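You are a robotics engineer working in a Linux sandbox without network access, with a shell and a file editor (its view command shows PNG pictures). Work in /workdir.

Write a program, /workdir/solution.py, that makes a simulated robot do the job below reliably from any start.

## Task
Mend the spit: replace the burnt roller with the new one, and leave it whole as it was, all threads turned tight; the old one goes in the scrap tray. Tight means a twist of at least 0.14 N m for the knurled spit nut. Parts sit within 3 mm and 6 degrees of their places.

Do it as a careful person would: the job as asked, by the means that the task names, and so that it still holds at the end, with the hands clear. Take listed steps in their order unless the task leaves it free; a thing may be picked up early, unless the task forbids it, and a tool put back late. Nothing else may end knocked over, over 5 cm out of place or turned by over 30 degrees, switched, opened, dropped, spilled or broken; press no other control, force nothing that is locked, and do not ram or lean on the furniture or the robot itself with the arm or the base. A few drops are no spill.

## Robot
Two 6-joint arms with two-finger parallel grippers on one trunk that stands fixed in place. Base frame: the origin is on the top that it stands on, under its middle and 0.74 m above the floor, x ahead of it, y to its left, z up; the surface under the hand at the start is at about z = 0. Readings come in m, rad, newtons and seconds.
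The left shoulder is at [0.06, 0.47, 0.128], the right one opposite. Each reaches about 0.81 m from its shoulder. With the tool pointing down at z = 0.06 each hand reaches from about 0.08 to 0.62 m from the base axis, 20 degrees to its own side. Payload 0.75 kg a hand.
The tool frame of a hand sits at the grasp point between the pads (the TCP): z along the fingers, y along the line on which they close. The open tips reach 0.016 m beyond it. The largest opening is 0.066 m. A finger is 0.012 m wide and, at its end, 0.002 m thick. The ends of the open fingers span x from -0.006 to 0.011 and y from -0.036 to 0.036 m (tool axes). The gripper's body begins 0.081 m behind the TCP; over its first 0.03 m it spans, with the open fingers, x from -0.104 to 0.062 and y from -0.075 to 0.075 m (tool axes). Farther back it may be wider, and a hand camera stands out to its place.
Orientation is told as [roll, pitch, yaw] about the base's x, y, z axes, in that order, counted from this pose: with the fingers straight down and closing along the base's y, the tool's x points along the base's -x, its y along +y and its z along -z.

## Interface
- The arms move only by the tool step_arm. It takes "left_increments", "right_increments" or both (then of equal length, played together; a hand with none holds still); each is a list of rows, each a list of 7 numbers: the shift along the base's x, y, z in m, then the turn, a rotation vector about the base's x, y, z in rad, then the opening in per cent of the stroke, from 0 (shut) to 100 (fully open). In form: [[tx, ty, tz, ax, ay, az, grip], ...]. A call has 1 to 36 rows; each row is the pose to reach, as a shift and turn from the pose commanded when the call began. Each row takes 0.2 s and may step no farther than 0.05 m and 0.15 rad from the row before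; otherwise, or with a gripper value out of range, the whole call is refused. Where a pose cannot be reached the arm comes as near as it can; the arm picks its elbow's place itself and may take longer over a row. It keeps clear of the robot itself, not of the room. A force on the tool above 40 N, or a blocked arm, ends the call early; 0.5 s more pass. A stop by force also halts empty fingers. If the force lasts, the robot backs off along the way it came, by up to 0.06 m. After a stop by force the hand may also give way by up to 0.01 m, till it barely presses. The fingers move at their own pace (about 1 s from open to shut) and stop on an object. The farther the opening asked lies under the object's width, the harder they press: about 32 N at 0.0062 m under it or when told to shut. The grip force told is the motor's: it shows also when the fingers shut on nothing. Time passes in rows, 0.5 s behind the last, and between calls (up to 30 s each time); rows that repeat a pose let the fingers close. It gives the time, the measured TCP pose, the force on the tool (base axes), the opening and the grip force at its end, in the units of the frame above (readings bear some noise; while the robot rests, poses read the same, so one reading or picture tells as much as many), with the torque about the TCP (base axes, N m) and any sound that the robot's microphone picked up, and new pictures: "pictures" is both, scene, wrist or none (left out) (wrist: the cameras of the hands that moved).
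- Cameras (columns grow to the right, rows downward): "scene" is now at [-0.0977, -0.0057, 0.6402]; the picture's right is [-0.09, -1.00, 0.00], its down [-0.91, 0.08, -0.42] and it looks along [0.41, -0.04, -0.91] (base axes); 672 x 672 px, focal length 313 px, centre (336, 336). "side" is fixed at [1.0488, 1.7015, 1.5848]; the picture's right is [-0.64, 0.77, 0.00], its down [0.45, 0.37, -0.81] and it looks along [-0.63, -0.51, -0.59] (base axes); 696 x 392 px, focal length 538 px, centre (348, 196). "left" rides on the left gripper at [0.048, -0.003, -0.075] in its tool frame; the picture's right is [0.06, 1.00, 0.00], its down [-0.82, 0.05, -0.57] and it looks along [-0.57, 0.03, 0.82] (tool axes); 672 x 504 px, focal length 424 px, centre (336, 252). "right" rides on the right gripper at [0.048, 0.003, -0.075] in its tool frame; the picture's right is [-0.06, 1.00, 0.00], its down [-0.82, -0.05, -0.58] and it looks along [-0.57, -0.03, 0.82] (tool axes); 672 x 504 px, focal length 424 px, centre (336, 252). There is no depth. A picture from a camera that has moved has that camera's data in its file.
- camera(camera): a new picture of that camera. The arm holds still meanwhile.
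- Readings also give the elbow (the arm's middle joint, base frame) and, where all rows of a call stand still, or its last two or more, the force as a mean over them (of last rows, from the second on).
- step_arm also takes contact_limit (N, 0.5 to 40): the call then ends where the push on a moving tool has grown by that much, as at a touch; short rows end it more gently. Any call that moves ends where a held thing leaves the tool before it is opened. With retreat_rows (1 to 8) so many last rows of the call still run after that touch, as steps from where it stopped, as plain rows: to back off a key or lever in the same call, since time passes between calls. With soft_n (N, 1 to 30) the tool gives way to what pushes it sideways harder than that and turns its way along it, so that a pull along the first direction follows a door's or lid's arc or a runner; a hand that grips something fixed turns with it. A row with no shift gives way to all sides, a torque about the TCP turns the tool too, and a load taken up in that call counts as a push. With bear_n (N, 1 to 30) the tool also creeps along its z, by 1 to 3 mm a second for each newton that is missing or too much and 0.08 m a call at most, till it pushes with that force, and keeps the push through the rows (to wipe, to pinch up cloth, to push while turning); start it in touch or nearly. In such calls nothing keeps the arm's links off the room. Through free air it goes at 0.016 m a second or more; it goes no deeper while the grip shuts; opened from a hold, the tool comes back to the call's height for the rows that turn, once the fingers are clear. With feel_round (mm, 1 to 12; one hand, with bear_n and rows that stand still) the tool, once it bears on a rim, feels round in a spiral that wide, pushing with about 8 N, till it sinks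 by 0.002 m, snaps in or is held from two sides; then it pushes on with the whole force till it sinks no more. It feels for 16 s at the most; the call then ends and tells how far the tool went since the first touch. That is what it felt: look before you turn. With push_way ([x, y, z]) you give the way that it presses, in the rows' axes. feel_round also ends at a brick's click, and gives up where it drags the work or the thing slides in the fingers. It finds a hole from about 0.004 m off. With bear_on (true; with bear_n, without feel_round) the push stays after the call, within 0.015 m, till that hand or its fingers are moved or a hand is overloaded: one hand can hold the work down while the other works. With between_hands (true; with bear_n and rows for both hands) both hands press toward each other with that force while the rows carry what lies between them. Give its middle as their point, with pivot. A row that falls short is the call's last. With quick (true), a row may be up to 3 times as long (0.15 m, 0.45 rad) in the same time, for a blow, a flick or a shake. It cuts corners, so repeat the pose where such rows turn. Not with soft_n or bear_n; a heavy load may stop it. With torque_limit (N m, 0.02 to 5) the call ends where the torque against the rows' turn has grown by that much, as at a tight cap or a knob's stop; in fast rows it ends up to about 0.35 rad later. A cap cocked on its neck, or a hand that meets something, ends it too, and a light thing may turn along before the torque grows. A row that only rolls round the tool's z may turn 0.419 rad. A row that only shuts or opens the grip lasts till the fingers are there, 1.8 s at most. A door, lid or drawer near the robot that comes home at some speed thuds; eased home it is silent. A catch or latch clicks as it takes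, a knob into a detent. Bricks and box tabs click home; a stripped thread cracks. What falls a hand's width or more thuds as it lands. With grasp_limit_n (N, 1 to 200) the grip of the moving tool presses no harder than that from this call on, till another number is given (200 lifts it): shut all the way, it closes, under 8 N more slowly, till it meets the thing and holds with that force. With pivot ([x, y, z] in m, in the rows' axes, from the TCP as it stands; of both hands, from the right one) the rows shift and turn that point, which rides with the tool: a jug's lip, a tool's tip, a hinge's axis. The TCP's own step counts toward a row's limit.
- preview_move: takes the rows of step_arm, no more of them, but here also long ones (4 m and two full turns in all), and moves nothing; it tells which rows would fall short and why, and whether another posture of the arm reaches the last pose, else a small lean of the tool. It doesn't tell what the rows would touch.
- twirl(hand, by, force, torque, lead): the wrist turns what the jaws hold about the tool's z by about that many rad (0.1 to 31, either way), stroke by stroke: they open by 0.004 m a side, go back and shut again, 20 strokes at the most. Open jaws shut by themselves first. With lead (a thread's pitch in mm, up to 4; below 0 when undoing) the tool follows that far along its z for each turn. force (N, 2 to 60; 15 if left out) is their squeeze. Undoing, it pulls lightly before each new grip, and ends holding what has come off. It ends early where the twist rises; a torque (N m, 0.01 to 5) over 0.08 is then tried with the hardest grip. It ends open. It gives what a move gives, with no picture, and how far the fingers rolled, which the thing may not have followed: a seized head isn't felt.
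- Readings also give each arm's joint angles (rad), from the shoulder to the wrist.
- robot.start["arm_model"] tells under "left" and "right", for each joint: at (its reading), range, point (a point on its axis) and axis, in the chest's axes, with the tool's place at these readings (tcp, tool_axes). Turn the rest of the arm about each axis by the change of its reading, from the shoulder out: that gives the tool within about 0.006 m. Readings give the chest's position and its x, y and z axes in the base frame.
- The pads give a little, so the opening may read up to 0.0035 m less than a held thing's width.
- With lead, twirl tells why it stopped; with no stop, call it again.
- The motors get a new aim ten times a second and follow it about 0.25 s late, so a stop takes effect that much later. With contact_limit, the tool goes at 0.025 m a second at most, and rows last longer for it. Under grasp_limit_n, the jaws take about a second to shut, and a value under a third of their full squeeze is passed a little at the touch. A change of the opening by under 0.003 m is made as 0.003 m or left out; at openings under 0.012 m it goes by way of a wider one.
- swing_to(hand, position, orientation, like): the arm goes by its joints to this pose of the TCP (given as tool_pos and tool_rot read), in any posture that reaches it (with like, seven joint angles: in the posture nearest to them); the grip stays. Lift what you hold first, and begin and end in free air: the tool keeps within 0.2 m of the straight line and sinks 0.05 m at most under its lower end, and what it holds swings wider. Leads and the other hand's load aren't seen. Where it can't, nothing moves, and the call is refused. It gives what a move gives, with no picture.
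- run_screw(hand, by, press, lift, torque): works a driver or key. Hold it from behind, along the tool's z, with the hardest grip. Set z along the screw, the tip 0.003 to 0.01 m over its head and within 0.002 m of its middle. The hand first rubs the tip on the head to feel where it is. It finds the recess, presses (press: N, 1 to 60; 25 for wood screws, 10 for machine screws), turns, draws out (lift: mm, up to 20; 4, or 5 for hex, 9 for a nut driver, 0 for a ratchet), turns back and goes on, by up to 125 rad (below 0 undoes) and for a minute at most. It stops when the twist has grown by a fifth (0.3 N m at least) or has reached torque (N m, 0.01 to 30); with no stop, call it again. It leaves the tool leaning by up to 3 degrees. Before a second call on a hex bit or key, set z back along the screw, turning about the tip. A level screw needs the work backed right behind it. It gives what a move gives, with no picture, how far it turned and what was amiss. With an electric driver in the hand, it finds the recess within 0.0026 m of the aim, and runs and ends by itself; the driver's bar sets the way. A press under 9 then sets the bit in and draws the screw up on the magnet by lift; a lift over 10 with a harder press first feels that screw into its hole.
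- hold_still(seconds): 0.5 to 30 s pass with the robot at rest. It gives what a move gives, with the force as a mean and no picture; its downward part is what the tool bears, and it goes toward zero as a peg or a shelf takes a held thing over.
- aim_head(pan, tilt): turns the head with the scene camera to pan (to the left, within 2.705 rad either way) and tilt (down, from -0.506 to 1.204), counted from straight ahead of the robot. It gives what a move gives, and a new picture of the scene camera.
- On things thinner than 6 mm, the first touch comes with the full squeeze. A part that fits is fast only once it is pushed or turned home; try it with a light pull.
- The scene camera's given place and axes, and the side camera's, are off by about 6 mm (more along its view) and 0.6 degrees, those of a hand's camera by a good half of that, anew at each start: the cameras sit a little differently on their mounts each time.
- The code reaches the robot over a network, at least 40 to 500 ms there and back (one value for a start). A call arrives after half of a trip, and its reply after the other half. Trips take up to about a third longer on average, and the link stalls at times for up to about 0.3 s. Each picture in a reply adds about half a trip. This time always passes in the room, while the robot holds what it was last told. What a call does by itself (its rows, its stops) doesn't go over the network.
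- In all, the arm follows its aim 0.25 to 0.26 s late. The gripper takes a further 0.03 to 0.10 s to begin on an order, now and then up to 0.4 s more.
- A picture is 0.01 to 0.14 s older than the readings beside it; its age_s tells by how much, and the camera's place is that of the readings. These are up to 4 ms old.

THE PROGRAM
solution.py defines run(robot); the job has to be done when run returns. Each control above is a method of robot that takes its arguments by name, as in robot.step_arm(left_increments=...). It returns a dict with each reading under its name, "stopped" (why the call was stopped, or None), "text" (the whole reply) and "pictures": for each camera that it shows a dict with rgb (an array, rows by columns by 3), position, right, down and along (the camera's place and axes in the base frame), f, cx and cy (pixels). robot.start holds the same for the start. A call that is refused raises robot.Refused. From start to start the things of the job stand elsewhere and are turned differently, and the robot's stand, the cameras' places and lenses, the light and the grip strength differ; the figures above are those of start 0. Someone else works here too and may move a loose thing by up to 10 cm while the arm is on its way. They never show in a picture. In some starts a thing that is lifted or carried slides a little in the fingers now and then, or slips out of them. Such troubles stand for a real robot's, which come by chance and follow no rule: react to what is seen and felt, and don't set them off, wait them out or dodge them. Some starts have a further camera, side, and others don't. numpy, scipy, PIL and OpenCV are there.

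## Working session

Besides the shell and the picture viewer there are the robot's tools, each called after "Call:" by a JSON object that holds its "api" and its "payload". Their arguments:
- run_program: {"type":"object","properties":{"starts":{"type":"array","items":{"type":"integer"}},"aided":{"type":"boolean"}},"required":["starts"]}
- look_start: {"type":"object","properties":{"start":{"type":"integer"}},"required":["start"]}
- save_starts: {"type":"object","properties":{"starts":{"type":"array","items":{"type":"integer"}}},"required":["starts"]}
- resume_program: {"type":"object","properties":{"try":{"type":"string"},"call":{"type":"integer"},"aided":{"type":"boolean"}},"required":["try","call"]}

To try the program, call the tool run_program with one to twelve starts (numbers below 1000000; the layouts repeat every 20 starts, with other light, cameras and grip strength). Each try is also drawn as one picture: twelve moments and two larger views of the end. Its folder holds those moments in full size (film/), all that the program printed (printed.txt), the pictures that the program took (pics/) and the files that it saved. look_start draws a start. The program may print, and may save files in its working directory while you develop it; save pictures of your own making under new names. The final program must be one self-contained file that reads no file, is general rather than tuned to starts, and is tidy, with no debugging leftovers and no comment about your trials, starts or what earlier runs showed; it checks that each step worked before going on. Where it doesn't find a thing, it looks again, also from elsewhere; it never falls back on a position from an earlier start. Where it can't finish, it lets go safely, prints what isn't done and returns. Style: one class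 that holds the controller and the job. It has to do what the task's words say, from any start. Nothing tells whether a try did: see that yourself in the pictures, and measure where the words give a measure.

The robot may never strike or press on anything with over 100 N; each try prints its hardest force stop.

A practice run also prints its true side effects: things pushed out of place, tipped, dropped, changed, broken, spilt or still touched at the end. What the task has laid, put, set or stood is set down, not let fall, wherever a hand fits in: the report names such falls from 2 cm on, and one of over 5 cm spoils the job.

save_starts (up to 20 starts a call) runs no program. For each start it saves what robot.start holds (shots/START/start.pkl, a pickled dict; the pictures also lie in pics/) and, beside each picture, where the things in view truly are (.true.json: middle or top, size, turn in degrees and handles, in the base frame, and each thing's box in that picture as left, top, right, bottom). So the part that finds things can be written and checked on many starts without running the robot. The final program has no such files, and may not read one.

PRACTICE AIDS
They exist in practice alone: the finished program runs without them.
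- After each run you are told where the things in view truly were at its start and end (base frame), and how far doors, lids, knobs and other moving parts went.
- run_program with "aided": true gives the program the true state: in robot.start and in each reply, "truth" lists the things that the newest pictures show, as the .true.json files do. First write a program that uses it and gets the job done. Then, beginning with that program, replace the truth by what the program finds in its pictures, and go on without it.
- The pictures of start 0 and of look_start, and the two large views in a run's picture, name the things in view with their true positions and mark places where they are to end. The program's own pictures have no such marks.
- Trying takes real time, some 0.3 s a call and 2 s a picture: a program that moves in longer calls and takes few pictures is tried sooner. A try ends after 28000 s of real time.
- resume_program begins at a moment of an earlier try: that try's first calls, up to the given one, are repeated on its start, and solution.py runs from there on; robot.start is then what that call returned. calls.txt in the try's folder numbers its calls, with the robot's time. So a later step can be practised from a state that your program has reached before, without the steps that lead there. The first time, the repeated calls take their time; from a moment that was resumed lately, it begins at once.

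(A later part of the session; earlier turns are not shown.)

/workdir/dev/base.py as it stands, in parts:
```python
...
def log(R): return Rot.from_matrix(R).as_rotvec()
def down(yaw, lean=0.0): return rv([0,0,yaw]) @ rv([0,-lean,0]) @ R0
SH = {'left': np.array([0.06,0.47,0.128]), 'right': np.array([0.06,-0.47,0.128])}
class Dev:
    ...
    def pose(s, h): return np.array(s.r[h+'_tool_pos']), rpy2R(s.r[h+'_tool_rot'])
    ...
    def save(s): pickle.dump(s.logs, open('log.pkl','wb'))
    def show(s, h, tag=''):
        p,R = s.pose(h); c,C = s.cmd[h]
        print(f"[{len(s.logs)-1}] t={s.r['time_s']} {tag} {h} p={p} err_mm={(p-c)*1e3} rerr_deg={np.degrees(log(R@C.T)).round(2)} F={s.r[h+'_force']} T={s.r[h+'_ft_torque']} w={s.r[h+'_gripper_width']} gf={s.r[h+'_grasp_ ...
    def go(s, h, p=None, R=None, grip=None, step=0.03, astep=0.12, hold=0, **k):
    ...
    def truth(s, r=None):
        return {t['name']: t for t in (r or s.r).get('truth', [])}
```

View /workdir/v/a.png

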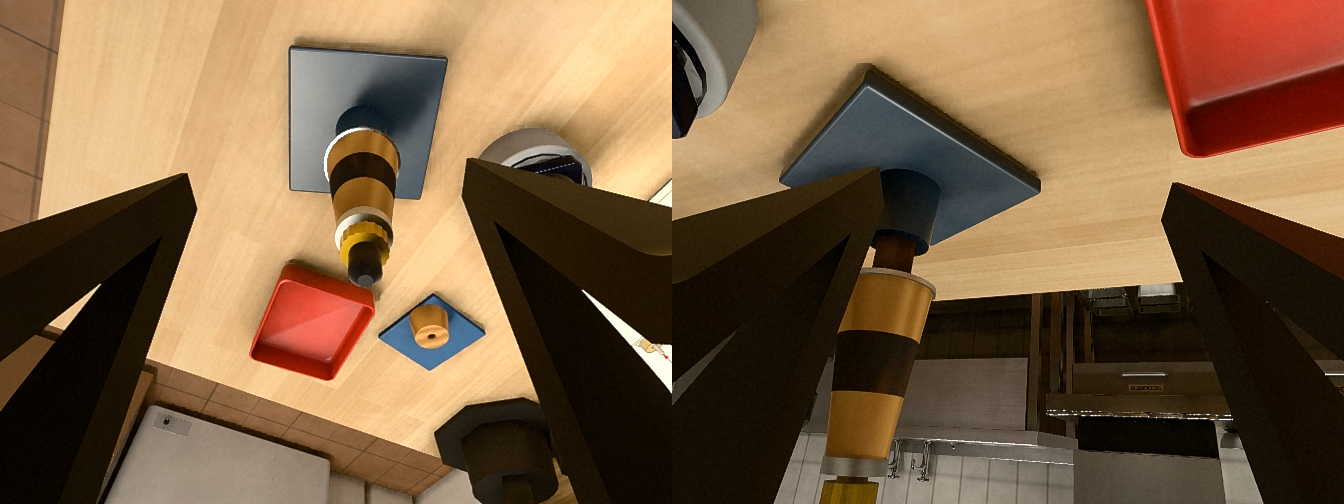

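```bash
cd /workdir && cat >> dev/base.py <<'EOF'
    def mv(s, h, p=None, R=None, grip=None, step=0.03, astep=0.12, hold=0, **k):
        c,C = s.pose(h)
        p = c if p is None else np.array(p,float); R = C if R is None else R
        s.cmd[h]=(c,C)
        r = s.go(h,p,R,grip,step,astep,hold,**k)
        for l in r['text'].split('\n'):
            if 'out of reach' in l: print('   !!',l)
        return r
EOF
cat > dev/e4.py <<'EOF'
def run(robot):
    d = Dev(robot)
    try:
        T = d.truth()
        sp = np.array(T['spit stand']['centre']); sp[2]=0
        h='left'
        az = np.arctan2(*(sp-SH[h])[[1,0]])
        u = np.array([np.cos(az),np.sin(az),0]); v=np.cross([0,0,1],u); Z=np.array([0,0,1.])
        def g(du,dv,z,dyaw=0,lean=0):
            d.go(h, sp+du*u+dv*v+z*Z, down(az+dyaw,lean), hold=1, pictures='wrist'); d.show(h,str((du,dv,z,dyaw,lean)))
        g(-0.12,0,0.33); g(-0.06,0,0.30); g(-0.02,0,0.28); g(0,0,0.27); 
        g(0,0,0.27,0.8); g(0,0,0.27,1.57); g(0,0,0.27,2.5); g(0,0,0.27,0); g(0,0,0.27,-0.8); g(0,0,0.27,-1.57); g(0,0,0.27,-2.5); g(0,0,0.27,0)
        g(0,0.015,0.27); g(0,0,0.27); g(0,-0.015,0.27); g(0,0,0.27); g(0.02,0,0.27); g(0,0,0.27)
        g(0,0,0.235); g(0,0,0.21); g(0,0,0.27)
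        g(-0.07,0,0.27); g(-0.07,0,0.22); g(-0.07,0,0.20,0,0.5); g(-0.05,0,0.18,0,0.9); g(-0.07,0,0.14,0,0.9); g(-0.09,0,0.08,0,0.9);  g(-0.12,0,0.2,0,0.3)
        nr=np.array(T['new roller']['centre']); nr[2]=0
        sp=nr; az = np.arctan2(*(sp-SH[h])[[1,0]]); u = np.array([np.cos(az),np.sin(az),0]); v=np.cross([0,0,1],u)
        g(-0.04,0,0.2); g(-0.02,0,0.12); g(0,0,0.08); g(0,0,0.08,1.57)
    finally:
        d.save()
EOF
cat dev/base.py dev/e4.py > solution.py
```

```text
(no output)
```

Call:
{"api": "run_program", "payload": {"starts": [7], "aided": true}}

```text
start 7: the program ran to its end; ended at 59 s after 32 calls; force stops 0; side effects: none; picture: runs/005_start7/film.png
truly, at the start (base frame, m): spit stand middle [0.253, 0.089, 0.03], turned 5.0 degrees; spit spindle middle [0.253, 0.089, 0.121], turned 5.0 degrees; large roller middle [0.253, 0.089, 0.109], turned 5.0 degrees; new roller middle [0.263, 0.371, 0.024], turned -127.0 degrees; small roller middle [0.253, 0.089, 0.173], turned 5.0 degrees; end disc middle [0.253, 0.089, 0.193], turned 5.0 degrees; knurled spit nut middle [0.253, 0.089, 0.205], turned 5.0 degrees; spit end cap middle [0.253, 0.089, 0.225], turned 5.0 degrees; burnt roller middle [0.253, 0.089, 0.141], turned 5.0 degrees; cone spit scrap top [0.381, 0.257, 0.004], turned 28.0 degrees; roller board middle [0.225, 0.327, 0.01], turned 42.0 degrees; scrap tray middle [0.381, 0.257, 0.018], turned 28.0 degrees
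truly, at the end (base frame, m): spit stand middle [0.253, 0.089, 0.03], turned 5.0 degrees; spit spindle middle [0.253, 0.089, 0.121], turned 5.0 degrees; large roller middle [0.253, 0.089, 0.109], turned 5.0 degrees; new roller middle [0.263, 0.371, 0.024], turned -127.0 degrees; small roller middle [0.253, 0.089, 0.173], turned 5.0 degrees; end disc middle [0.253, 0.089, 0.193], turned 5.0 degrees; knurled spit nut middle [0.253, 0.089, 0.205], turned 5.0 degrees; spit end cap middle [0.253, 0.089, 0.225], turned 5.0 degrees; burnt roller middle [0.253, 0.089, 0.141], turned 5.0 degrees; cone spit scrap top [0.381, 0.257, 0.004], turned 28.0 degrees; roller board middle [0.225, 0.327, 0.01], turned 42.0 degrees; scrap tray middle [0.381, 0.257, 0.018], turned 28.0 degrees; cone spit leaflet middle [-0.113, 0.166, 0.133], turned 54.0 degrees
01] w=0.066 gf=0.1 stop=None
[20] t=38.3 (0, 0, 0.21, 0, 0) left p=[0.2524 0.0876 0.1981] err_mm=[ -0.6  -1.4 -11.9] rerr_deg=[1.09 1.13 0.12] F=[4.9, -11.9, 4.5] T=[0.2, 0.08, 0.04] w=0.066 gf=0.1 stop=None
[21] t=39.8 (0, 0, 0.27, 0, 0) left p=[0.2516 0.0895 0.2654] err_mm=[-1.4  0.5 -4.6] rerr_deg=[ 0.13  0.64 -0.06] F=[-5.4, 9.7, -6.4] T=[-0.18, -0.09, 0.01] w=0.066 gf=0.1 stop=None
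[22] t=41.1 (-0.07, 0, 0.27, 0, 0) left p=[0.2216 0.148  0.262 ] err_mm=[ 0.2323 -3.4451 -8.    ] rerr_deg=[0.84 1.   0.06] F=[4.6, -10.0, 5.6] T=[0.21, 0.05, 0.01] w=0.066 gf=0.1 stop=None
[23] t=42.4 (-0.07, 0, 0.22, 0, 0) left p=[0.221  0.151  0.2124] err_mm=[-0.3677 -0.4451 -7.6   ] rerr_deg=[0.84 1.   0.06] F=[3.1, -8.7, 3.6] T=[0.22, 0.08, 0.03] w=0.066 gf=0.1 stop=None
[24] t=44.2 (-0.07, 0, 0.2, 0, 0.5) left p=[0.2204 0.1518 0.1942] err_mm=[-0.9677  0.3549 -5.8   ] rerr_deg=[ 0.81  0.81 -0.08] F=[2.9, -7.8, 2.3] T=[0.22, 0.06, 0.03] w=0.066 gf=0.1 stop=None
[25] t=45.9 (-0.05, 0, 0.18, 0, 0.9) left p=[0.2289 0.1338 0.1751] err_mm=[-1.5055  0.1963 -4.9   ] rerr_deg=[ 0.81  0.69 -0.37] F=[3.0, -5.9, 1.1] T=[0.22, 0.15, 0.02] w=0.066 gf=0.0 stop=None
[26] t=47.1 (-0.07, 0, 0.14, 0, 0.9) left p=[0.22   0.1528 0.1381] err_mm=[-1.3677  1.3549 -1.9   ] rerr_deg=[ 0.42  0.57 -0.18] F=[3.8, -6.1, 1.6] T=[0.21, 0.1, -0.03] w=0.066 gf=0.1 stop=None
[27] t=48.2 (-0.09, 0, 0.08, 0, 0.9) left p=[0.2164 0.1584 0.1246] err_mm=[  4.0701 -10.8866  44.6   ] rerr_deg=[-0.35 -0.06 -0.2 ] F=[0.6, -0.5, 5.2] T=[0.21, 0.15, 0.0] w=0.066 gf=0.0 stop=None
[28] t=50.0 (-0.12, 0, 0.2, 0, 0.3) left p=[0.202  0.1873 0.2394] err_mm=[ 3.2268 -8.7488 39.4   ] rerr_deg=[-0.22  0.44 -0.04] F=[-3.2, 6.4, -5.0] T=[-0.2, -0.08, -0.01] w=0.066 gf=0.0 stop=None
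[29] t=52.2 (-0.04, 0, 0.2, 0, 0) left p=[0.2329 0.3753 0.2414] err_mm=[  5.8524 -13.2335  41.4   ] rerr_deg=[-0.28  0.33 -0.19] F=[5.5, -4.2, 2.5] T=[-0.15, -0.15, 0.02] w=0.066 gf=0.1 stop=None
[30] t=53.6 (-0.02, 0, 0.12, 0, 0) left p=[0.2474 0.3689 0.1652] err_mm=[  2.3762 -10.8667  45.2   ] rerr_deg=[-0.64 -0.39  0.1 ] F=[-0.1, -0.7, 3.9] T=[0.05, 0.2, 0.04] w=0.066 gf=0.0 stop=None
[31] t=54.8 (0, 0, 0.08, 0, 0) left p=[0.2662 0.3601 0.1249] err_mm=[  3.2 -10.9  44.9] rerr_deg=[-0.64 -0.39  0.1 ] F=[1.4, -1.1, 4.7] T=[0.08, 0.19, 0.01] w=0.066 gf=0.1 stop=None
[32] t=58.5 (0, 0, 0.08, 1.57, 0) left p=[0.2657 0.3611 0.1224] err_mm=[ 2.7 -9.9 42.4] rerr_deg=[ 0.77 -0.25 -0.19] F=[-2.1, 1.2, -0.6] T=[0.01, -0.04, -0.02] w=0.066 gf=0.2 stop=None
```

```bash
cd /workdir; cut -c1-150 runs/005_start7/printed.txt | head -20; cat > dev/mos.py <<'EOF'
import sys, pickle
from PIL import Image, ImageDraw
def load(run): 
    import glob
    return pickle.load(open(glob.glob(f'/workdir/runs/{int(run):03d}_*/log.pkl')[0],'rb'))
def mosaic(ims, out='/workdir/v/a.png', cols=2, scale=1.0):
    ims=[(t,Image.fromarray(i) if not isinstance(i,Image.Image) else i) for t,i in ims]
    w=int(max(i.width for t,i in ims)*scale); h=int(max(i.height for t,i in ims)*scale)
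    W=Image.new('RGB',(w*min(cols,len(ims)),h*((len(ims)+cols-1)//cols)))
    for k,(t,i) in enumerate(ims):
        i=i.resize((int(i.width*scale),int(i.height*scale)),Image.LANCZOS); ImageDraw.Draw(i).text((4,4),str(t),fill=(0,255,0))
        W.paste(i,((k%cols)*w,(k//cols)*h))
    W.save(out)
if __name__=='__main__':
    L=load(sys.argv[1]); cam=sys.argv[2]; idx=[int(x) for x in sys.argv[3].split(',')]
    mosaic([(i,L[i][2]['pictures'][cam]['rgb']) for i in idx], cols=int(sys.argv[4]) if len(sys.argv)>4 else 2, scale=float(sys.argv[5]) if len(sys.argv)>5 else 1)
EOF
python3 dev/mos.py 5 left 4,6,19,20,24,25 2; python3 -c "
import sys; sys.path.insert(0,'dev'); from mos import *
print(load(5)[27][2]['text'])" | grep -i -E 'reach|joint|short'
```

```text
[1] t=2.8 (-0.12, 0, 0.33, 0, 0) left p=[0.1982 0.1984 0.3331] err_mm=[-0.5732  2.3512  3.1   ] rerr_deg=[-0.69  0.22  0.57] F=[0.6, 0.9, 4.1] T=[0.2,
[2] t=4.2 (-0.06, 0, 0.3, 0, 0) left p=[0.2247 0.1456 0.2988] err_mm=[-1.1866  3.0756 -1.2   ] rerr_deg=[0.02 0.59 0.45] F=[-3.7, 8.8, -6.5] T=[0.14, 
[3] t=5.4 (-0.02, 0, 0.28, 0, 0) left p=[0.2424 0.1105 0.2785] err_mm=[-1.5622  3.6585 -1.5   ] rerr_deg=[0.12 0.64 0.4 ] F=[-4.5, 9.5, -6.3] T=[0.21,
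[4] t=6.4 (0, 0, 0.27, 0, 0) left p=[0.2515 0.093  0.2682] err_mm=[-1.5  4.  -1.8] rerr_deg=[0.12 0.64 0.4 ] F=[-4.7, 10.8, -6.3] T=[0.21, 0.08, -0.01
[5] t=8.6 (0, 0, 0.27, 0.8, 0) left p=[0.2513 0.0911 0.2684] err_mm=[-1.7  2.1 -1.6] rerr_deg=[ 0.31  0.02 -0.01] F=[-4.3, 8.9, -6.0] T=[0.14, 0.02, 0
[6] t=10.8 (0, 0, 0.27, 1.57, 0) left p=[0.2518 0.0911 0.2679] err_mm=[-1.2  2.1 -2.1] rerr_deg=[ 0.49 -0.33 -0.4 ] F=[-1.8, 4.5, -2.9] T=[0.14, 0.1, 
[7] t=13.2 (0, 0, 0.27, 2.5, 0) left p=[0.2517 0.0906 0.2678] err_mm=[-1.3  1.6 -2.2] rerr_deg=[ 1.28 -0.34 -0.12] F=[-5.0, 10.2, -5.7] T=[-0.08, -0.1
[8] t=18.2 (0, 0, 0.27, 0, 0) left p=[0.2517 0.0878 0.2656] err_mm=[-1.3 -1.2 -4.4] rerr_deg=[0.28 0.59 0.11] F=[1.8, -4.2, 2.1] T=[0.08, 0.03, 0.0] w
[9] t=20.4 (0, 0, 0.27, -0.8, 0) left p=[0.2516 0.0894 0.2658] err_mm=[-1.4  0.4 -4.2] rerr_deg=[0.48 1.05 0.4 ] F=[-3.7, 8.0, -6.7] T=[-0.2, -0.07, 0
[10] t=22.6 (0, 0, 0.27, -1.57, 0) left p=[0.251  0.0906 0.2678] err_mm=[-2.   1.6 -2.2] rerr_deg=[0.76 1.16 0.27] F=[-5.5, 11.0, -8.8] T=[-0.18, -0.1
[11] t=25.1 (0, 0, 0.27, -2.5, 0) left p=[0.2523 0.0902 0.2684] err_mm=[-0.7  1.2 -1.6] rerr_deg=[1.48 0.81 0.6 ] F=[-1.9, 2.6, -0.3] T=[0.24, 0.08, 0
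[12] t=30.1 (0, 0, 0.27, 0, 0) left p=[0.2541 0.0877 0.2614] err_mm=[ 1.1 -1.3 -8.6] rerr_deg=[ 0.89  0.9  -0.17] F=[3.1, -3.3, 1.2] T=[-0.1, 0.02, -0
[13] t=31.1 (0, 0.015, 0.27, 0, 0) left p=[0.2656 0.0938 0.2615] err_mm=[-0.7811 -1.9784 -8.5   ] rerr_deg=[ 0.89  0.9  -0.06] F=[2.3, -5.2, 2.6] T=[0
[14] t=32.1 (0, 0, 0.27, 0, 0) left p=[0.2543 0.0874 0.2614] err_mm=[ 1.3 -1.6 -8.6] rerr_deg=[ 0.69  0.8  -0.17] F=[5.2, -9.4, 5.5] T=[0.24, 0.04, -0
[15] t=33.1 (0, -0.015, 0.27, 0, 0) left p=[0.2412 0.0807 0.2616] err_mm=[ 1.5811 -1.5216 -8.4   ] rerr_deg=[ 0.69  0.8  -0.06] F=[4.3, -9.3, 4.8] T=[
[16] t=34.1 (0, 0, 0.27, 0, 0) left p=[0.2524 0.0861 0.2614] err_mm=[-0.6 -2.9 -8.6] rerr_deg=[0.69 0.8  0.06] F=[3.1, -8.4, 5.4] T=[0.21, 0.05, 0.07]
[17] t=35.1 (0.02, 0, 0.27, 0, 0) left p=[0.2598 0.0729 0.267 ] err_mm=[-2.2378  1.7415 -3.    ] rerr_deg=[-0.18  0.36  0.05] F=[-6.5, 11.8, -8.4] T=[
[18] t=36.1 (0, 0, 0.27, 0, 0) left p=[0.2534 0.0856 0.257 ] err_mm=[  0.4  -3.4 -13. ] rerr_deg=[1.15 1.03 0.06] F=[5.5, -13.7, 7.1] T=[0.21, 0.02, 0
[19] t=37.3 (0, 0, 0.235, 0, 0) left p=[0.2529 0.0864 0.2219] err_mm=[ -0.1  -2.6 -13.1] rerr_deg=[1.09 1.13 0.12] F=[5.5, -12.0, 5.2] T=[0.2, 0.07, -
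[20] t=38.3 (0, 0, 0.21, 0, 0) left p=[0.2524 0.0876 0.1981] err_mm=[ -0.6  -1.4 -11.9] rerr_deg=[1.09 1.13 0.12] F=[4.9, -11.9, 4.5] T=[0.2, 0.08, 0.
left_joint angles: [1.105, -0.349, 0.0, 2.573, 0.084, 0.014, -0.082]
left hand out of reach, approached as far as the arm can: row 2 (row 2: the arm can't take that pose from this posture; short by 0.021 m and 0.0 rad)
right_joint angles: [-0.003, -0.335, 0.0, 1.585, 0.002, 1.904, -0.005]
left joints allow a turn about the tool's z of: [6.109, -6.109]
```

View /workdir/v/a.png

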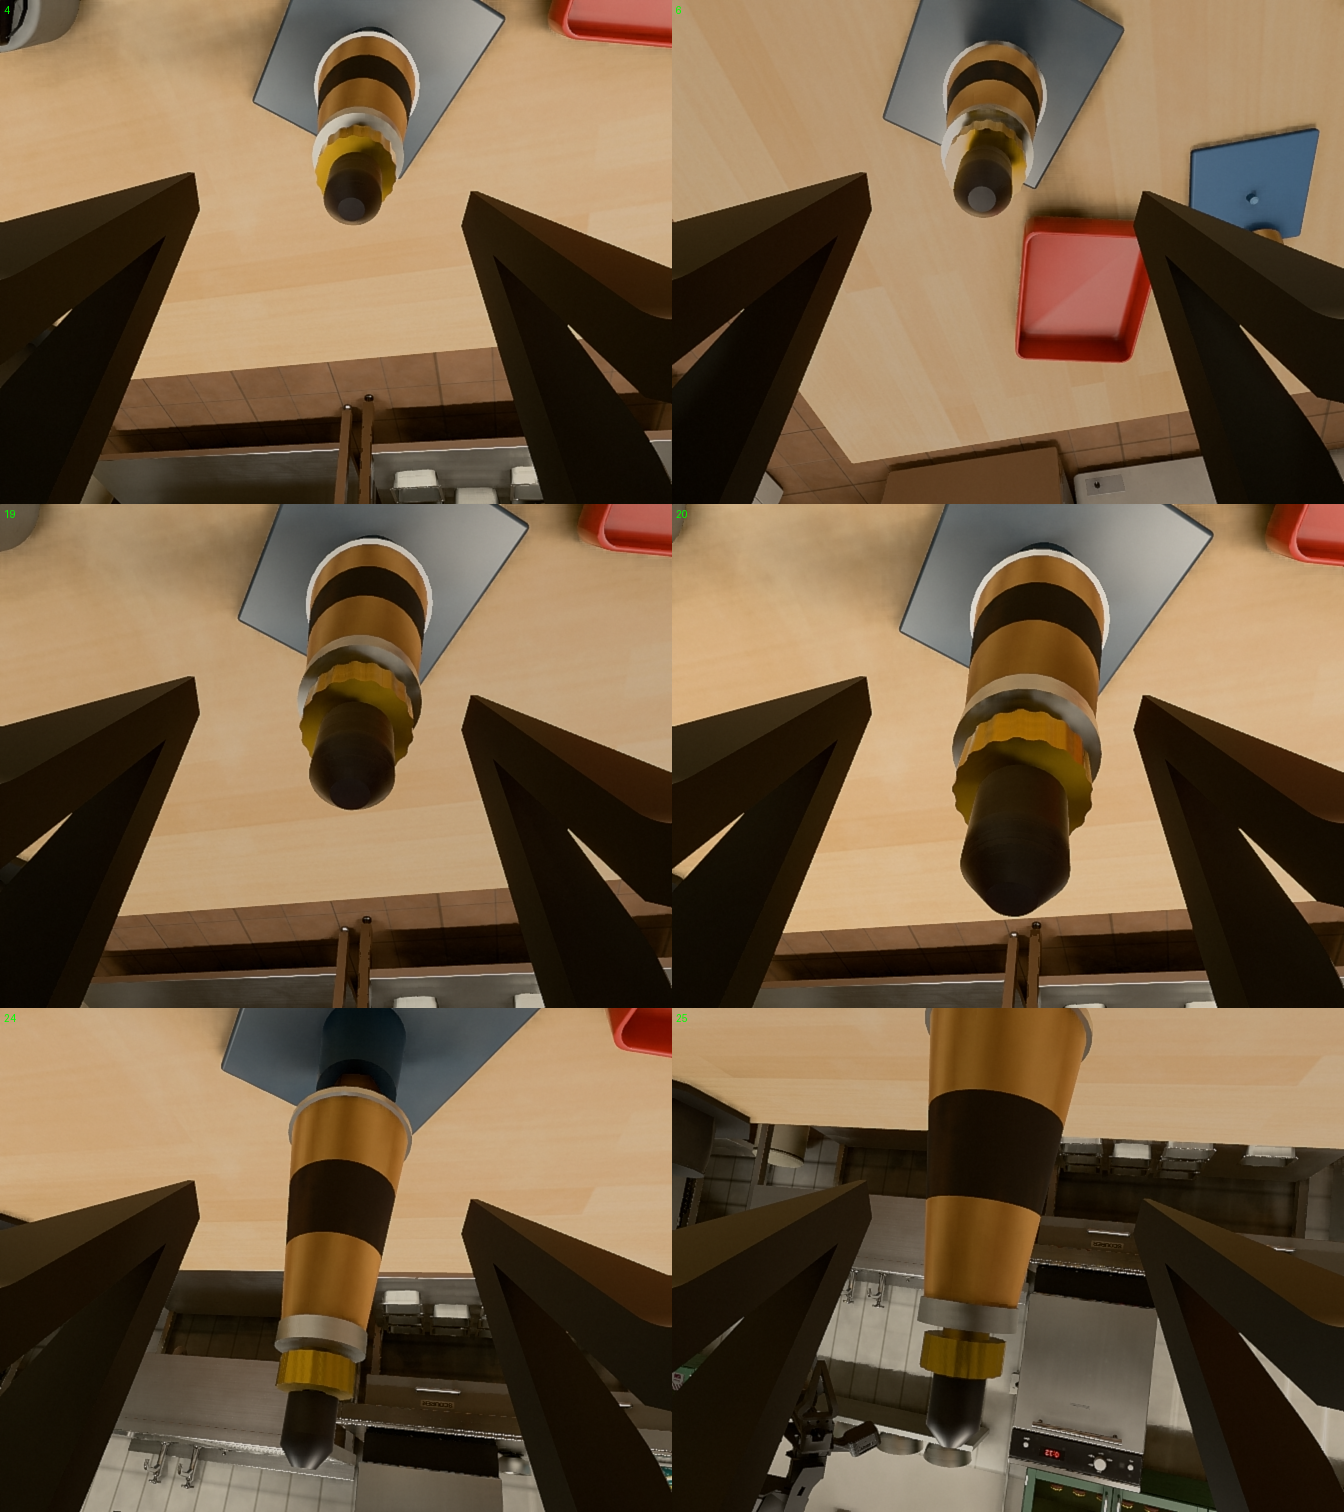

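```bash
cd /workdir; cat > dev/ov.py <<'EOF'
import numpy as np, cv2, sys
sys.path.insert(0,'/workdir/dev')
from mos import *
from base import *
def cam(p):
    R=np.array([p['right'],p['down'],p['along']]).T
    U,S,V=np.linalg.svd(R); return np.array(p['position']),U@V
def proj(p,X,c=None):
    t,R=c or cam(p); Y=(X-t)@R
    return np.stack([p['cx']+p['f']*Y[:,0]/Y[:,2],p['cy']+p['f']*Y[:,1]/Y[:,2]],1)
if __name__=='__main__':
    L=load(5); sp=np.array([0.253,0.089,0]); yaw=np.radians(5)
    ims=[]
    a=np.linspace(0,2*np.pi,80)
    for i in (2,4,6,25):
        p=L[i][2]['pictures']['left']; im=p['rgb'].copy()
        for r,z in ((.03,.093),(.023,.125),(.0195,.157),(.017,.197),(.014,.212),(.003,.236)):
            uv=proj(p,sp+np.stack([r*np.cos(a),r*np.sin(a),z+0*a],1)); cv2.polylines(im,[(uv*16).astype(np.int32)],True,(0,255,0),1,cv2.LINE_AA,4)
        b=yaw+np.pi/4+np.arange(4)*np.pi/2
        uv=proj(p,sp+np.stack([.096*np.cos(b),.096*np.sin(b),.012+0*b],1)); cv2.polylines(im,[(uv*16).astype(np.int32)],True,(0,255,0),1,cv2.LINE_AA,4)
        ims.append((i,im))
    mosaic(ims)
EOF
python3 dev/ov.py
```

```text
(no output)
```

View /workdir/v/a.png

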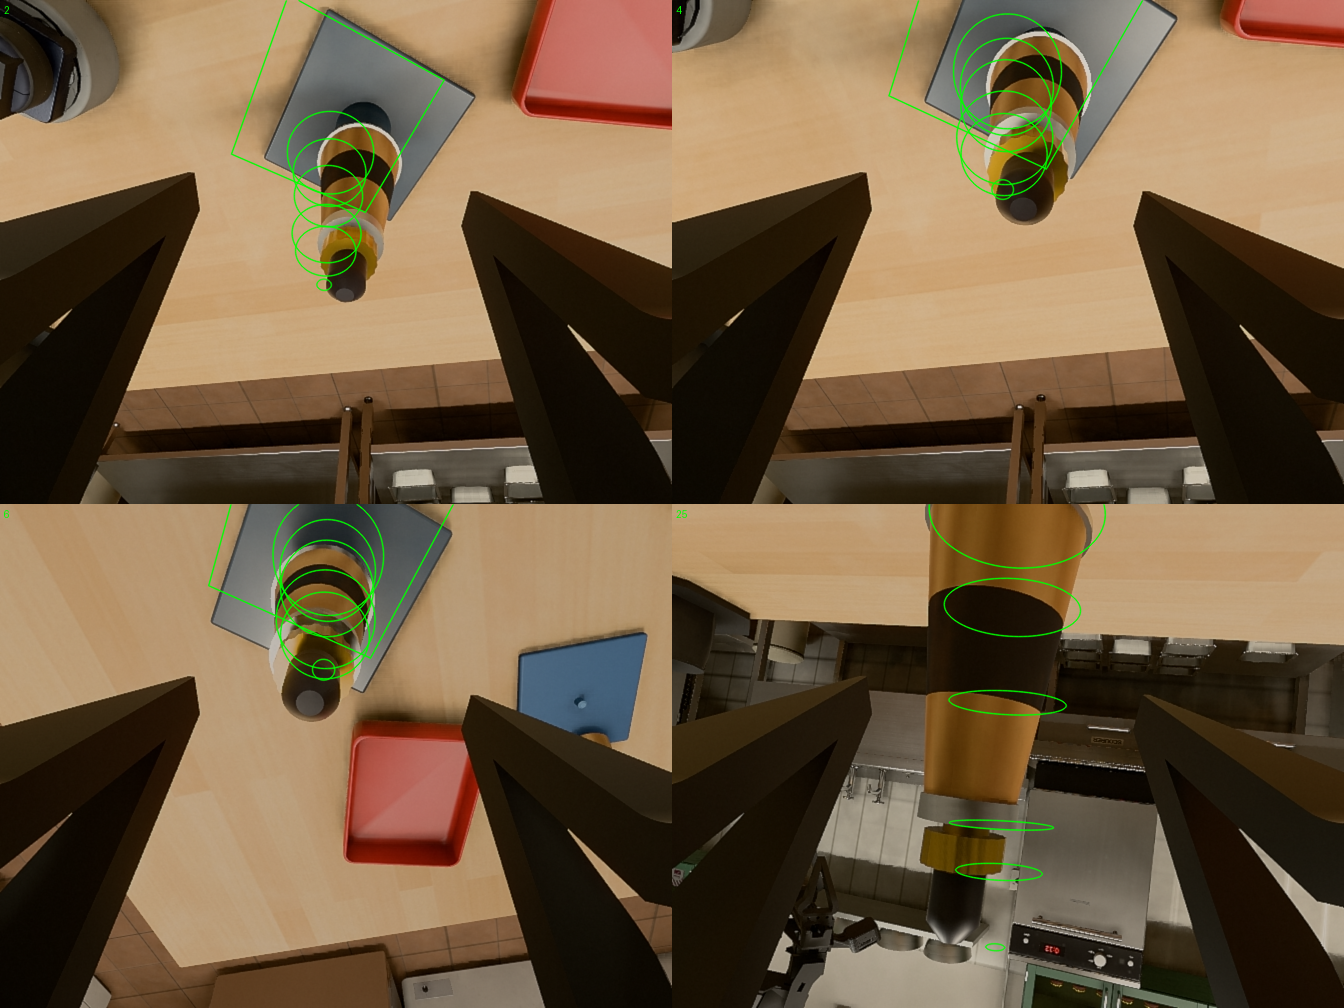

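```bash
cd /workdir; cat > dev/vis.py <<'EOF'
import numpy as np, cv2
from scipy.spatial.transform import Rotation as Rot
def rv(v): return Rot.from_rotvec(v).as_matrix()
def log(R): return Rot.from_matrix(R).as_rotvec()
class View:
    def __init__(s, pic):
        s.rgb = pic['rgb']; s.pos = np.array(pic['position'], float)
        U,_,V = np.linalg.svd(np.array([pic['right'],pic['down'],pic['along']]).T); s.R = U@V
        s.f = pic['f']; s.c = np.array([pic['cx'],pic['cy']])-0.5
        s.h, s.w = s.rgb.shape[:2]
        lab = cv2.cvtColor(s.rgb.astype(np.float32)/255, cv2.COLOR_RGB2Lab)
        s.lab = cv2.GaussianBlur(lab, (0,0), 0.8)
        s.gx = cv2.Sobel(s.lab, cv2.CV_32F, 1, 0, ksize=3)/8; s.gy = cv2.Sobel(s.lab, cv2.CV_32F, 0, 1, ksize=3)/8
        s.free = np.ones((s.h,s.w), np.uint8)
    def project(s, X):
        Y = (X-s.pos)@s.R
        return s.c + s.f*Y[...,:2]/np.maximum(Y[...,2:],1e-3)
    def ray(s, uv):
        uv=np.asarray(uv,float)
        d = np.concatenate([(uv-s.c)/s.f, np.ones(uv.shape[:-1]+(1,))],-1)@s.R.T
        return d/np.linalg.norm(d,axis=-1,keepdims=True)
    def sample(s, im, uv):
        return cv2.remap(im, uv[...,0].astype(np.float32), uv[...,1].astype(np.float32), cv2.INTER_LINEAR, borderMode=cv2.BORDER_CONSTANT)
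    def usable(s, uv, m=3):
        ok = (uv[:,0]>m)&(uv[:,0]<s.w-1-m)&(uv[:,1]>m)&(uv[:,1]<s.h-1-m)
        i = np.clip(uv.round().astype(int),0,[s.w-1,s.h-1])
        return ok & (s.free[i[:,1],i[:,0]]>0)

def hidden(P, eye, cones, shrink=2e-4):
    d = eye-P; out = np.zeros(len(P), bool)
    dz = np.where(np.abs(d[:,2])<1e-9, 1e-9, d[:,2])
    for z0,z1,r0,r1 in cones:
        ta,tb = (z0+shrink/2-P[:,2])/dz, (z1-shrink/2-P[:,2])/dz
        lo,hi = np.maximum(np.minimum(ta,tb),0), np.minimum(np.maximum(ta,tb),1)
        k = (r1-r0)/(z1-z0); ra = r0-shrink+k*(P[:,2]-z0); rb = k*dz
        a = d[:,0]**2+d[:,1]**2-rb**2; b = P[:,0]*d[:,0]+P[:,1]*d[:,1]-ra*rb; c = P[:,0]**2+P[:,1]**2-ra**2
        tm = np.clip(-b/np.where(np.abs(a)<1e-12,1e-12,a),lo,hi)
        f = np.min([a*t*t+2*b*t+c for t in (lo,hi,tm)],0)
        out |= (lo<hi)&(f<0)
    return out

def outline(shape, eye, f, gap=5.0):
    P,T,G = [],[],[]
    def px(z): return f/np.linalg.norm(eye-[0,0,z])
    g=0
    for r,z in shape['rims']:
        n = int(np.clip(2*np.pi*r*px(z)/gap,10,90)); a = (np.arange(n)+.5)*2*np.pi/n
        P.append(np.stack([r*np.cos(a),r*np.sin(a),z+0*a],1)); T.append(np.stack([-np.sin(a),np.cos(a),0*a],1)); G+= [g]*n; g+=1
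    D = np.hypot(*eye[:2]); az = np.arctan2(eye[1],eye[0])
    for z0,z1,r0,r1 in shape['sides']:
        rc = r0+(r1-r0)*(eye[2]-z0)/(z1-z0)
        if abs(rc)<D:
            for sg in (1,-1):
                a = az+sg*np.arccos(rc/D); e=np.array([np.cos(a),np.sin(a),0])
                A,B = r0*e+[0,0,z0], r1*e+[0,0,z1]
                n = int(np.clip(np.linalg.norm(np.cross(B-A,(eye-A)/np.linalg.norm(eye-A)))*px(z0)/gap,1,30)); t=((np.arange(n)+.5)/n)[:,None]
                P.append(A+t*(B-A)); T.append(np.tile(sg*(B-A)/np.linalg.norm(B-A),(n,1))); G+=[g]*n
        g+=1
    for A,B in shape.get('lines',[]):
        A,B=np.array(A),np.array(B)
        n = int(np.clip(np.linalg.norm(B-A)*px(A[2])/gap,2,40)); t=((np.arange(n)+.5)/n)[:,None]
        P.append(A+t*(B-A)); T.append(np.tile((B-A)/np.linalg.norm(B-A),(n,1))); G+=[g]*n; g+=1
    P,T,G = np.concatenate(P),np.concatenate(T),np.array(G)
    ok = ~hidden(P,eye,shape['cones'])
    return P[ok],T[ok],G[ok]

def edges_in(view, shape, o, Q, gap=5.0):
    P,T,G = outline(shape, (view.pos-o)@Q, view.f, gap)
    X = P@Q.T+o; uv = view.project(X); t = view.project(X+1e-4*T@Q.T)-uv
    n = np.stack([t[:,1],-t[:,0]],1); n/=np.maximum(np.linalg.norm(n,axis=1,keepdims=True),1e-9)
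    return P,uv,n,G

def strength(view, uv, n):
    g = view.sample(view.gx,uv)*n[...,:1]+view.sample(view.gy,uv)*n[...,1:]
    return np.linalg.norm(g,axis=-1)

def match(view, uv, n, W):
    k = np.arange(-W,W+.1,0.5)
    S = strength(view, uv[:,None]+k[None,:,None]*n[:,None], n[:,None])
    peak = (S[:,1:-1]>=S[:,:-2])&(S[:,1:-1]>S[:,2:])
    sc = np.where(peak, S[:,1:-1]/(S[:,1:-1]+4)*np.exp(-.5*(k[1:-1]/(0.7*W))**2), 0)
    j = sc.argmax(1)+1; i=np.arange(len(uv))
    a,b,c = S[i,j-1],S[i,j],S[i,j+1]
    off = k[j]+0.5*np.clip(0.5*(a-c)/np.minimum(a-2*b+c,-1e-6),-.5,.5)
    return off, np.where(sc.max(1)>0,b,0)

def search(view, shape, o, Q, reach, step=2):
    P,uv,n,G = edges_in(view,shape,o,Q,8)
    k = np.arange(-reach,reach+1,step); sh = np.stack(np.meshgrid(k,k),-1).reshape(-1,2)
    S = strength(view, uv[None]+sh[:,None], n[None])
    S = S/(S+4)*view.sample(view.free, uv[None]+sh[:,None])
    sc = cv2.GaussianBlur(S.mean(1).reshape(len(k),-1),(0,0),0.8).ravel()
    b = sh[sc.argmax()]; c = uv.mean(0)
    w = np.cross(view.ray(c),view.ray(c+b)); Rm = rv(w)
    return view.pos+Rm@(o-view.pos), Rm@Q, sc.max()

def refine(view, shape, o, Q, widths=(8,6,4,3,2,2), sp=0.02, sr=0.1, pivot=np.zeros(3)):
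    o0,Q0 = o.copy(),Q.copy()
    for W in widths:
        P,uv,n,G = edges_in(view,shape,o,Q)
        ok = view.usable(uv); P,uv,n,G = P[ok],uv[ok],n[ok],G[ok]
        off,st = match(view,uv,n,W)
        tgt = uv+off[:,None]*n; base = st**2/(st**2+2.0**2)
        for it in range(4):
            X = P@Q.T+o; Y=(X-view.pos)@view.R; res = ((tgt-view.project(X))*n).sum(1)
            J = (view.f/Y[:,2:]*np.concatenate([n,-(n*Y[:,:2]).sum(1,keepdims=True)/Y[:,2:]],1))@view.R.T
            c = o+Q@pivot
            A = np.concatenate([J,np.cross(X-c,J)],1)
            w = base/(1+(res/(0.3*W))**2)**2
            pri = np.array([sp]*3+[sr]*3)**-2.0*4
            e = np.concatenate([o0+Q0@pivot-c, log(Q0@Q.T)])
            H = A.T@(A*w[:,None])+np.diag(pri)
            dx = np.linalg.solve(H, A.T@(w*res)+pri*e)
            Q = rv(dx[3:])@Q; o = c+dx[:3]-Q@pivot
    good = (np.abs(res)<1.0)&(st>1.5)
    return o,Q,dict(frac=good.mean(), n=len(good), rms=np.sqrt((w*res**2).sum()/w.sum()), P=P,G=G,tgt=tgt,nrm=n,w=w,res=res,good=good,H=H)

def draw(view, shape, o, Q, info=None, z=2, im=None):
    im = cv2.resize(view.rgb,None,fx=z,fy=z,interpolation=cv2.INTER_CUBIC) if im is None else im
    P,uv,n,G = edges_in(view,shape,o,Q,4)
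    for p in uv: cv2.circle(im,tuple((((p+.5)*z-.5)*8).astype(int).tolist()),6,(0,255,0),-1,cv2.LINE_AA,3)
    return im
EOF
cat > dev/t1.py <<'EOF'
import sys; sys.path.insert(0,'/workdir/dev')
from vis import *; from mos import *; from base import rpy2R
np.set_printoptions(precision=4, suppress=True, linewidth=200)
def spit(g):
    h=g['half']; zt=g['plate']
    c=[(h,h),(-h,h),(-h,-h),(h,-h)]
    cones=[(zt,.06,g['boss'],g['boss']),(g['fz'],.093,g['fr'],g['fr']),(.093,.125,g['r0'],g['r1']),(.125,.157,g['r1'],g['r2']),(.157,.189,g['r2'],g['r3']),(.189,.197,g['dr'],g['dr']),(g['nz'],g['nt'],g['nr'],g['nr']),(g['nt'],g['cz'],g['cr'],g['cr']),(g['cz'],g['ct'],g['cr'],g['tr'])]
    rims=[(g['boss'],zt),(g['fr'],.093),(g['r0'],.093),(g['r1'],.125),(g['r2'],.157),(g['dr'],.189),(g['dr'],.197),(g['nr'],g['nz']),(g['nr'],g['nt']),(g['tr'],g['ct']),(g['cr'],g['cz'])]
    k=0.9
    lines=[((*(np.array(c[i])*.95+np.array(c[(i+1)%4])*.05),zt),(*(np.array(c[i])*.05+np.array(c[(i+1)%4])*.95),zt)) for i in range(4)]
    return dict(cones=cones,rims=rims,sides=cones,lines=lines)
g=dict(half=.068,plate=.012,boss=.021,fz=.090,fr=.03,r0=.027,r1=.023,r2=.0195,r3=.0155,dr=.017,nz=.202,nt=.212,nr=.014,cr=.009,cz=.229,ct=.236,tr=.0035)
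def fingermask(v):
    v.free[:]=1
    cv2.fillPoly(v.free,[np.array([[0,215],[198,165],[208,210],[95,504],[0,504]]),np.array([[672,235],[468,182],[455,226],[535,504],[672,504]])],0)
if __name__=='__main__':
    L=load(5); sp=np.array([0.253,0.089,0]); Q0=rv([0,0,np.radians(5)])
    ims=[]; fits=[]
    for i in range(1,29):
        v=View(L[i][2]['pictures']['left']); fingermask(v); S=spit(g)
        o,Q,sc=search(v,S,sp,Q0,60)
        o,Q,info=refine(v,S,o,Q,widths=(12,10,8,6,4,3,2,2),pivot=np.array([0,0,.2]))
        fits.append((i,o,Q))
        print(i,round(sc,2),'top',((o+Q@[0,0,.22]-sp-[0,0,.22])*1e3).round(1),'rot',np.degrees(log(Q@Q0.T)).round(2),round(info['frac'],2),info['n'],round(info['rms'],2))
        if i in (2,19,24,25): ims.append((i,draw(v,S,o,Q)[:,380:1080]))
    mosaic(ims,cols=4,scale=0.7); pickle.dump(fits,open('/workdir/dev/f5.pkl','wb'))
EOF
time python3 dev/t1.py
```

```text
1 0.45 top [15.3  0.9 -0.5] rot [ 2.17 -4.15 -0.58] 0.88 324 0.29
2 0.44 top [12.5 -1.1 -1.3] rot [ 2.01 -4.24 -1.06] 0.84 382 0.3
3 0.41 top [10.9 -2.3 -1.5] rot [ 2.05 -4.2  -1.22] 0.69 393 0.29
4 0.38 top [10.3 -2.8 -1.6] rot [ 2.16 -4.2  -1.21] 0.67 397 0.3
5 0.33 top [12.9 -0.5 -1.3] rot [ 2.43 -3.6  -1.3 ] 0.71 386 0.3
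6 0.32 top [12.9  2.8 -1.3] rot [ 2.67 -3.89 -1.17] 0.63 394 0.29
7 0.35 top [ 9.9  5.9 -1.6] rot [ 1.95 -3.54 -1.19] 0.69 383 0.32
8 0.37 top [10.  -3.  -1.3] rot [ 2.13 -4.2  -1.11] 0.64 390 0.3
9 0.35 top [ 6.4 -2.9 -1.3] rot [ 2.47 -3.94 -1.33] 0.72 372 0.32
10 0.31 top [ 4.2 -0.8 -1.3] rot [ 1.76 -3.73 -0.92] 0.65 330 0.32
11 0.34 top [ 4.5  3.4 -1. ] rot [ 1.99 -3.36 -1.26] 0.62 329 0.3
12 0.37 top [ 9.6 -3.2 -1.5] rot [ 2.13 -4.17 -1.22] 0.63 400 0.3
13 0.36 top [ 9.7 -3.1 -3. ] rot [ 2.79 -4.08 -1.15] 0.74 401 0.33
14 0.37 top [10.  -3.4 -1.6] rot [ 2.09 -4.2  -1.18] 0.64 399 0.3
15 0.36 top [ 9.8 -3.6 -0.4] rot [ 2.02 -4.3  -1.18] 0.62 398 0.29
16 0.37 top [ 9.7 -3.2 -1.5] rot [ 2.12 -4.2  -1.21] 0.64 401 0.29
17 0.3 top [10.1 -3.2 -1.8] rot [ 2.15 -4.17 -1.02] 0.62 349 0.28
18 0.36 top [ 9.4 -3.5 -1.7] rot [ 2.15 -4.19 -1.28] 0.64 410 0.28
19 0.32 top [ 6.9 -4.5 -1.9] rot [ 2.63 -4.22 -1.71] 0.64 510 0.31
20 0.28 top [ 4.8 -5.2 -1.9] rot [ 2.59 -4.28 -2.1 ] 0.56 601 0.32
21 0.37 top [10.  -3.  -1.1] rot [ 2.11 -4.21 -1.17] 0.66 398 0.3
22 0.37 top [ 9.3 -2.3 -1.4] rot [ 2.01 -4.35 -1.6 ] 0.73 430 0.32
23 0.31 top [ 4.  -3.7 -2.1] rot [ 1.91 -4.53 -2.33] 0.61 501 0.32
24 0.23 top [ 0.1 -2.1  1.1] rot [ 0.53 -3.69  0.54] 0.32 501 0.34
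25 0.14 top [-1.9 -2.8 -0.2] rot [ 0.13  0.81 -1.29] 0.21 411 0.38
26 0.2 top [-7.9 -6.  -1. ] rot [ 0.02  0.79 -4.21] 0.24 437 0.41
27 0.21 top [-11.3  -5.2  -0.7] rot [ -0.67   0.22 -10.18] 0.26 446 0.43
28 0.31 top [ 6.  -3.3 -0.7] rot [ 2.73 -4.61 -1.87] 0.73 421 0.29
real	0m5.814s
user	0m5.694s
sys	0m0.667s
```

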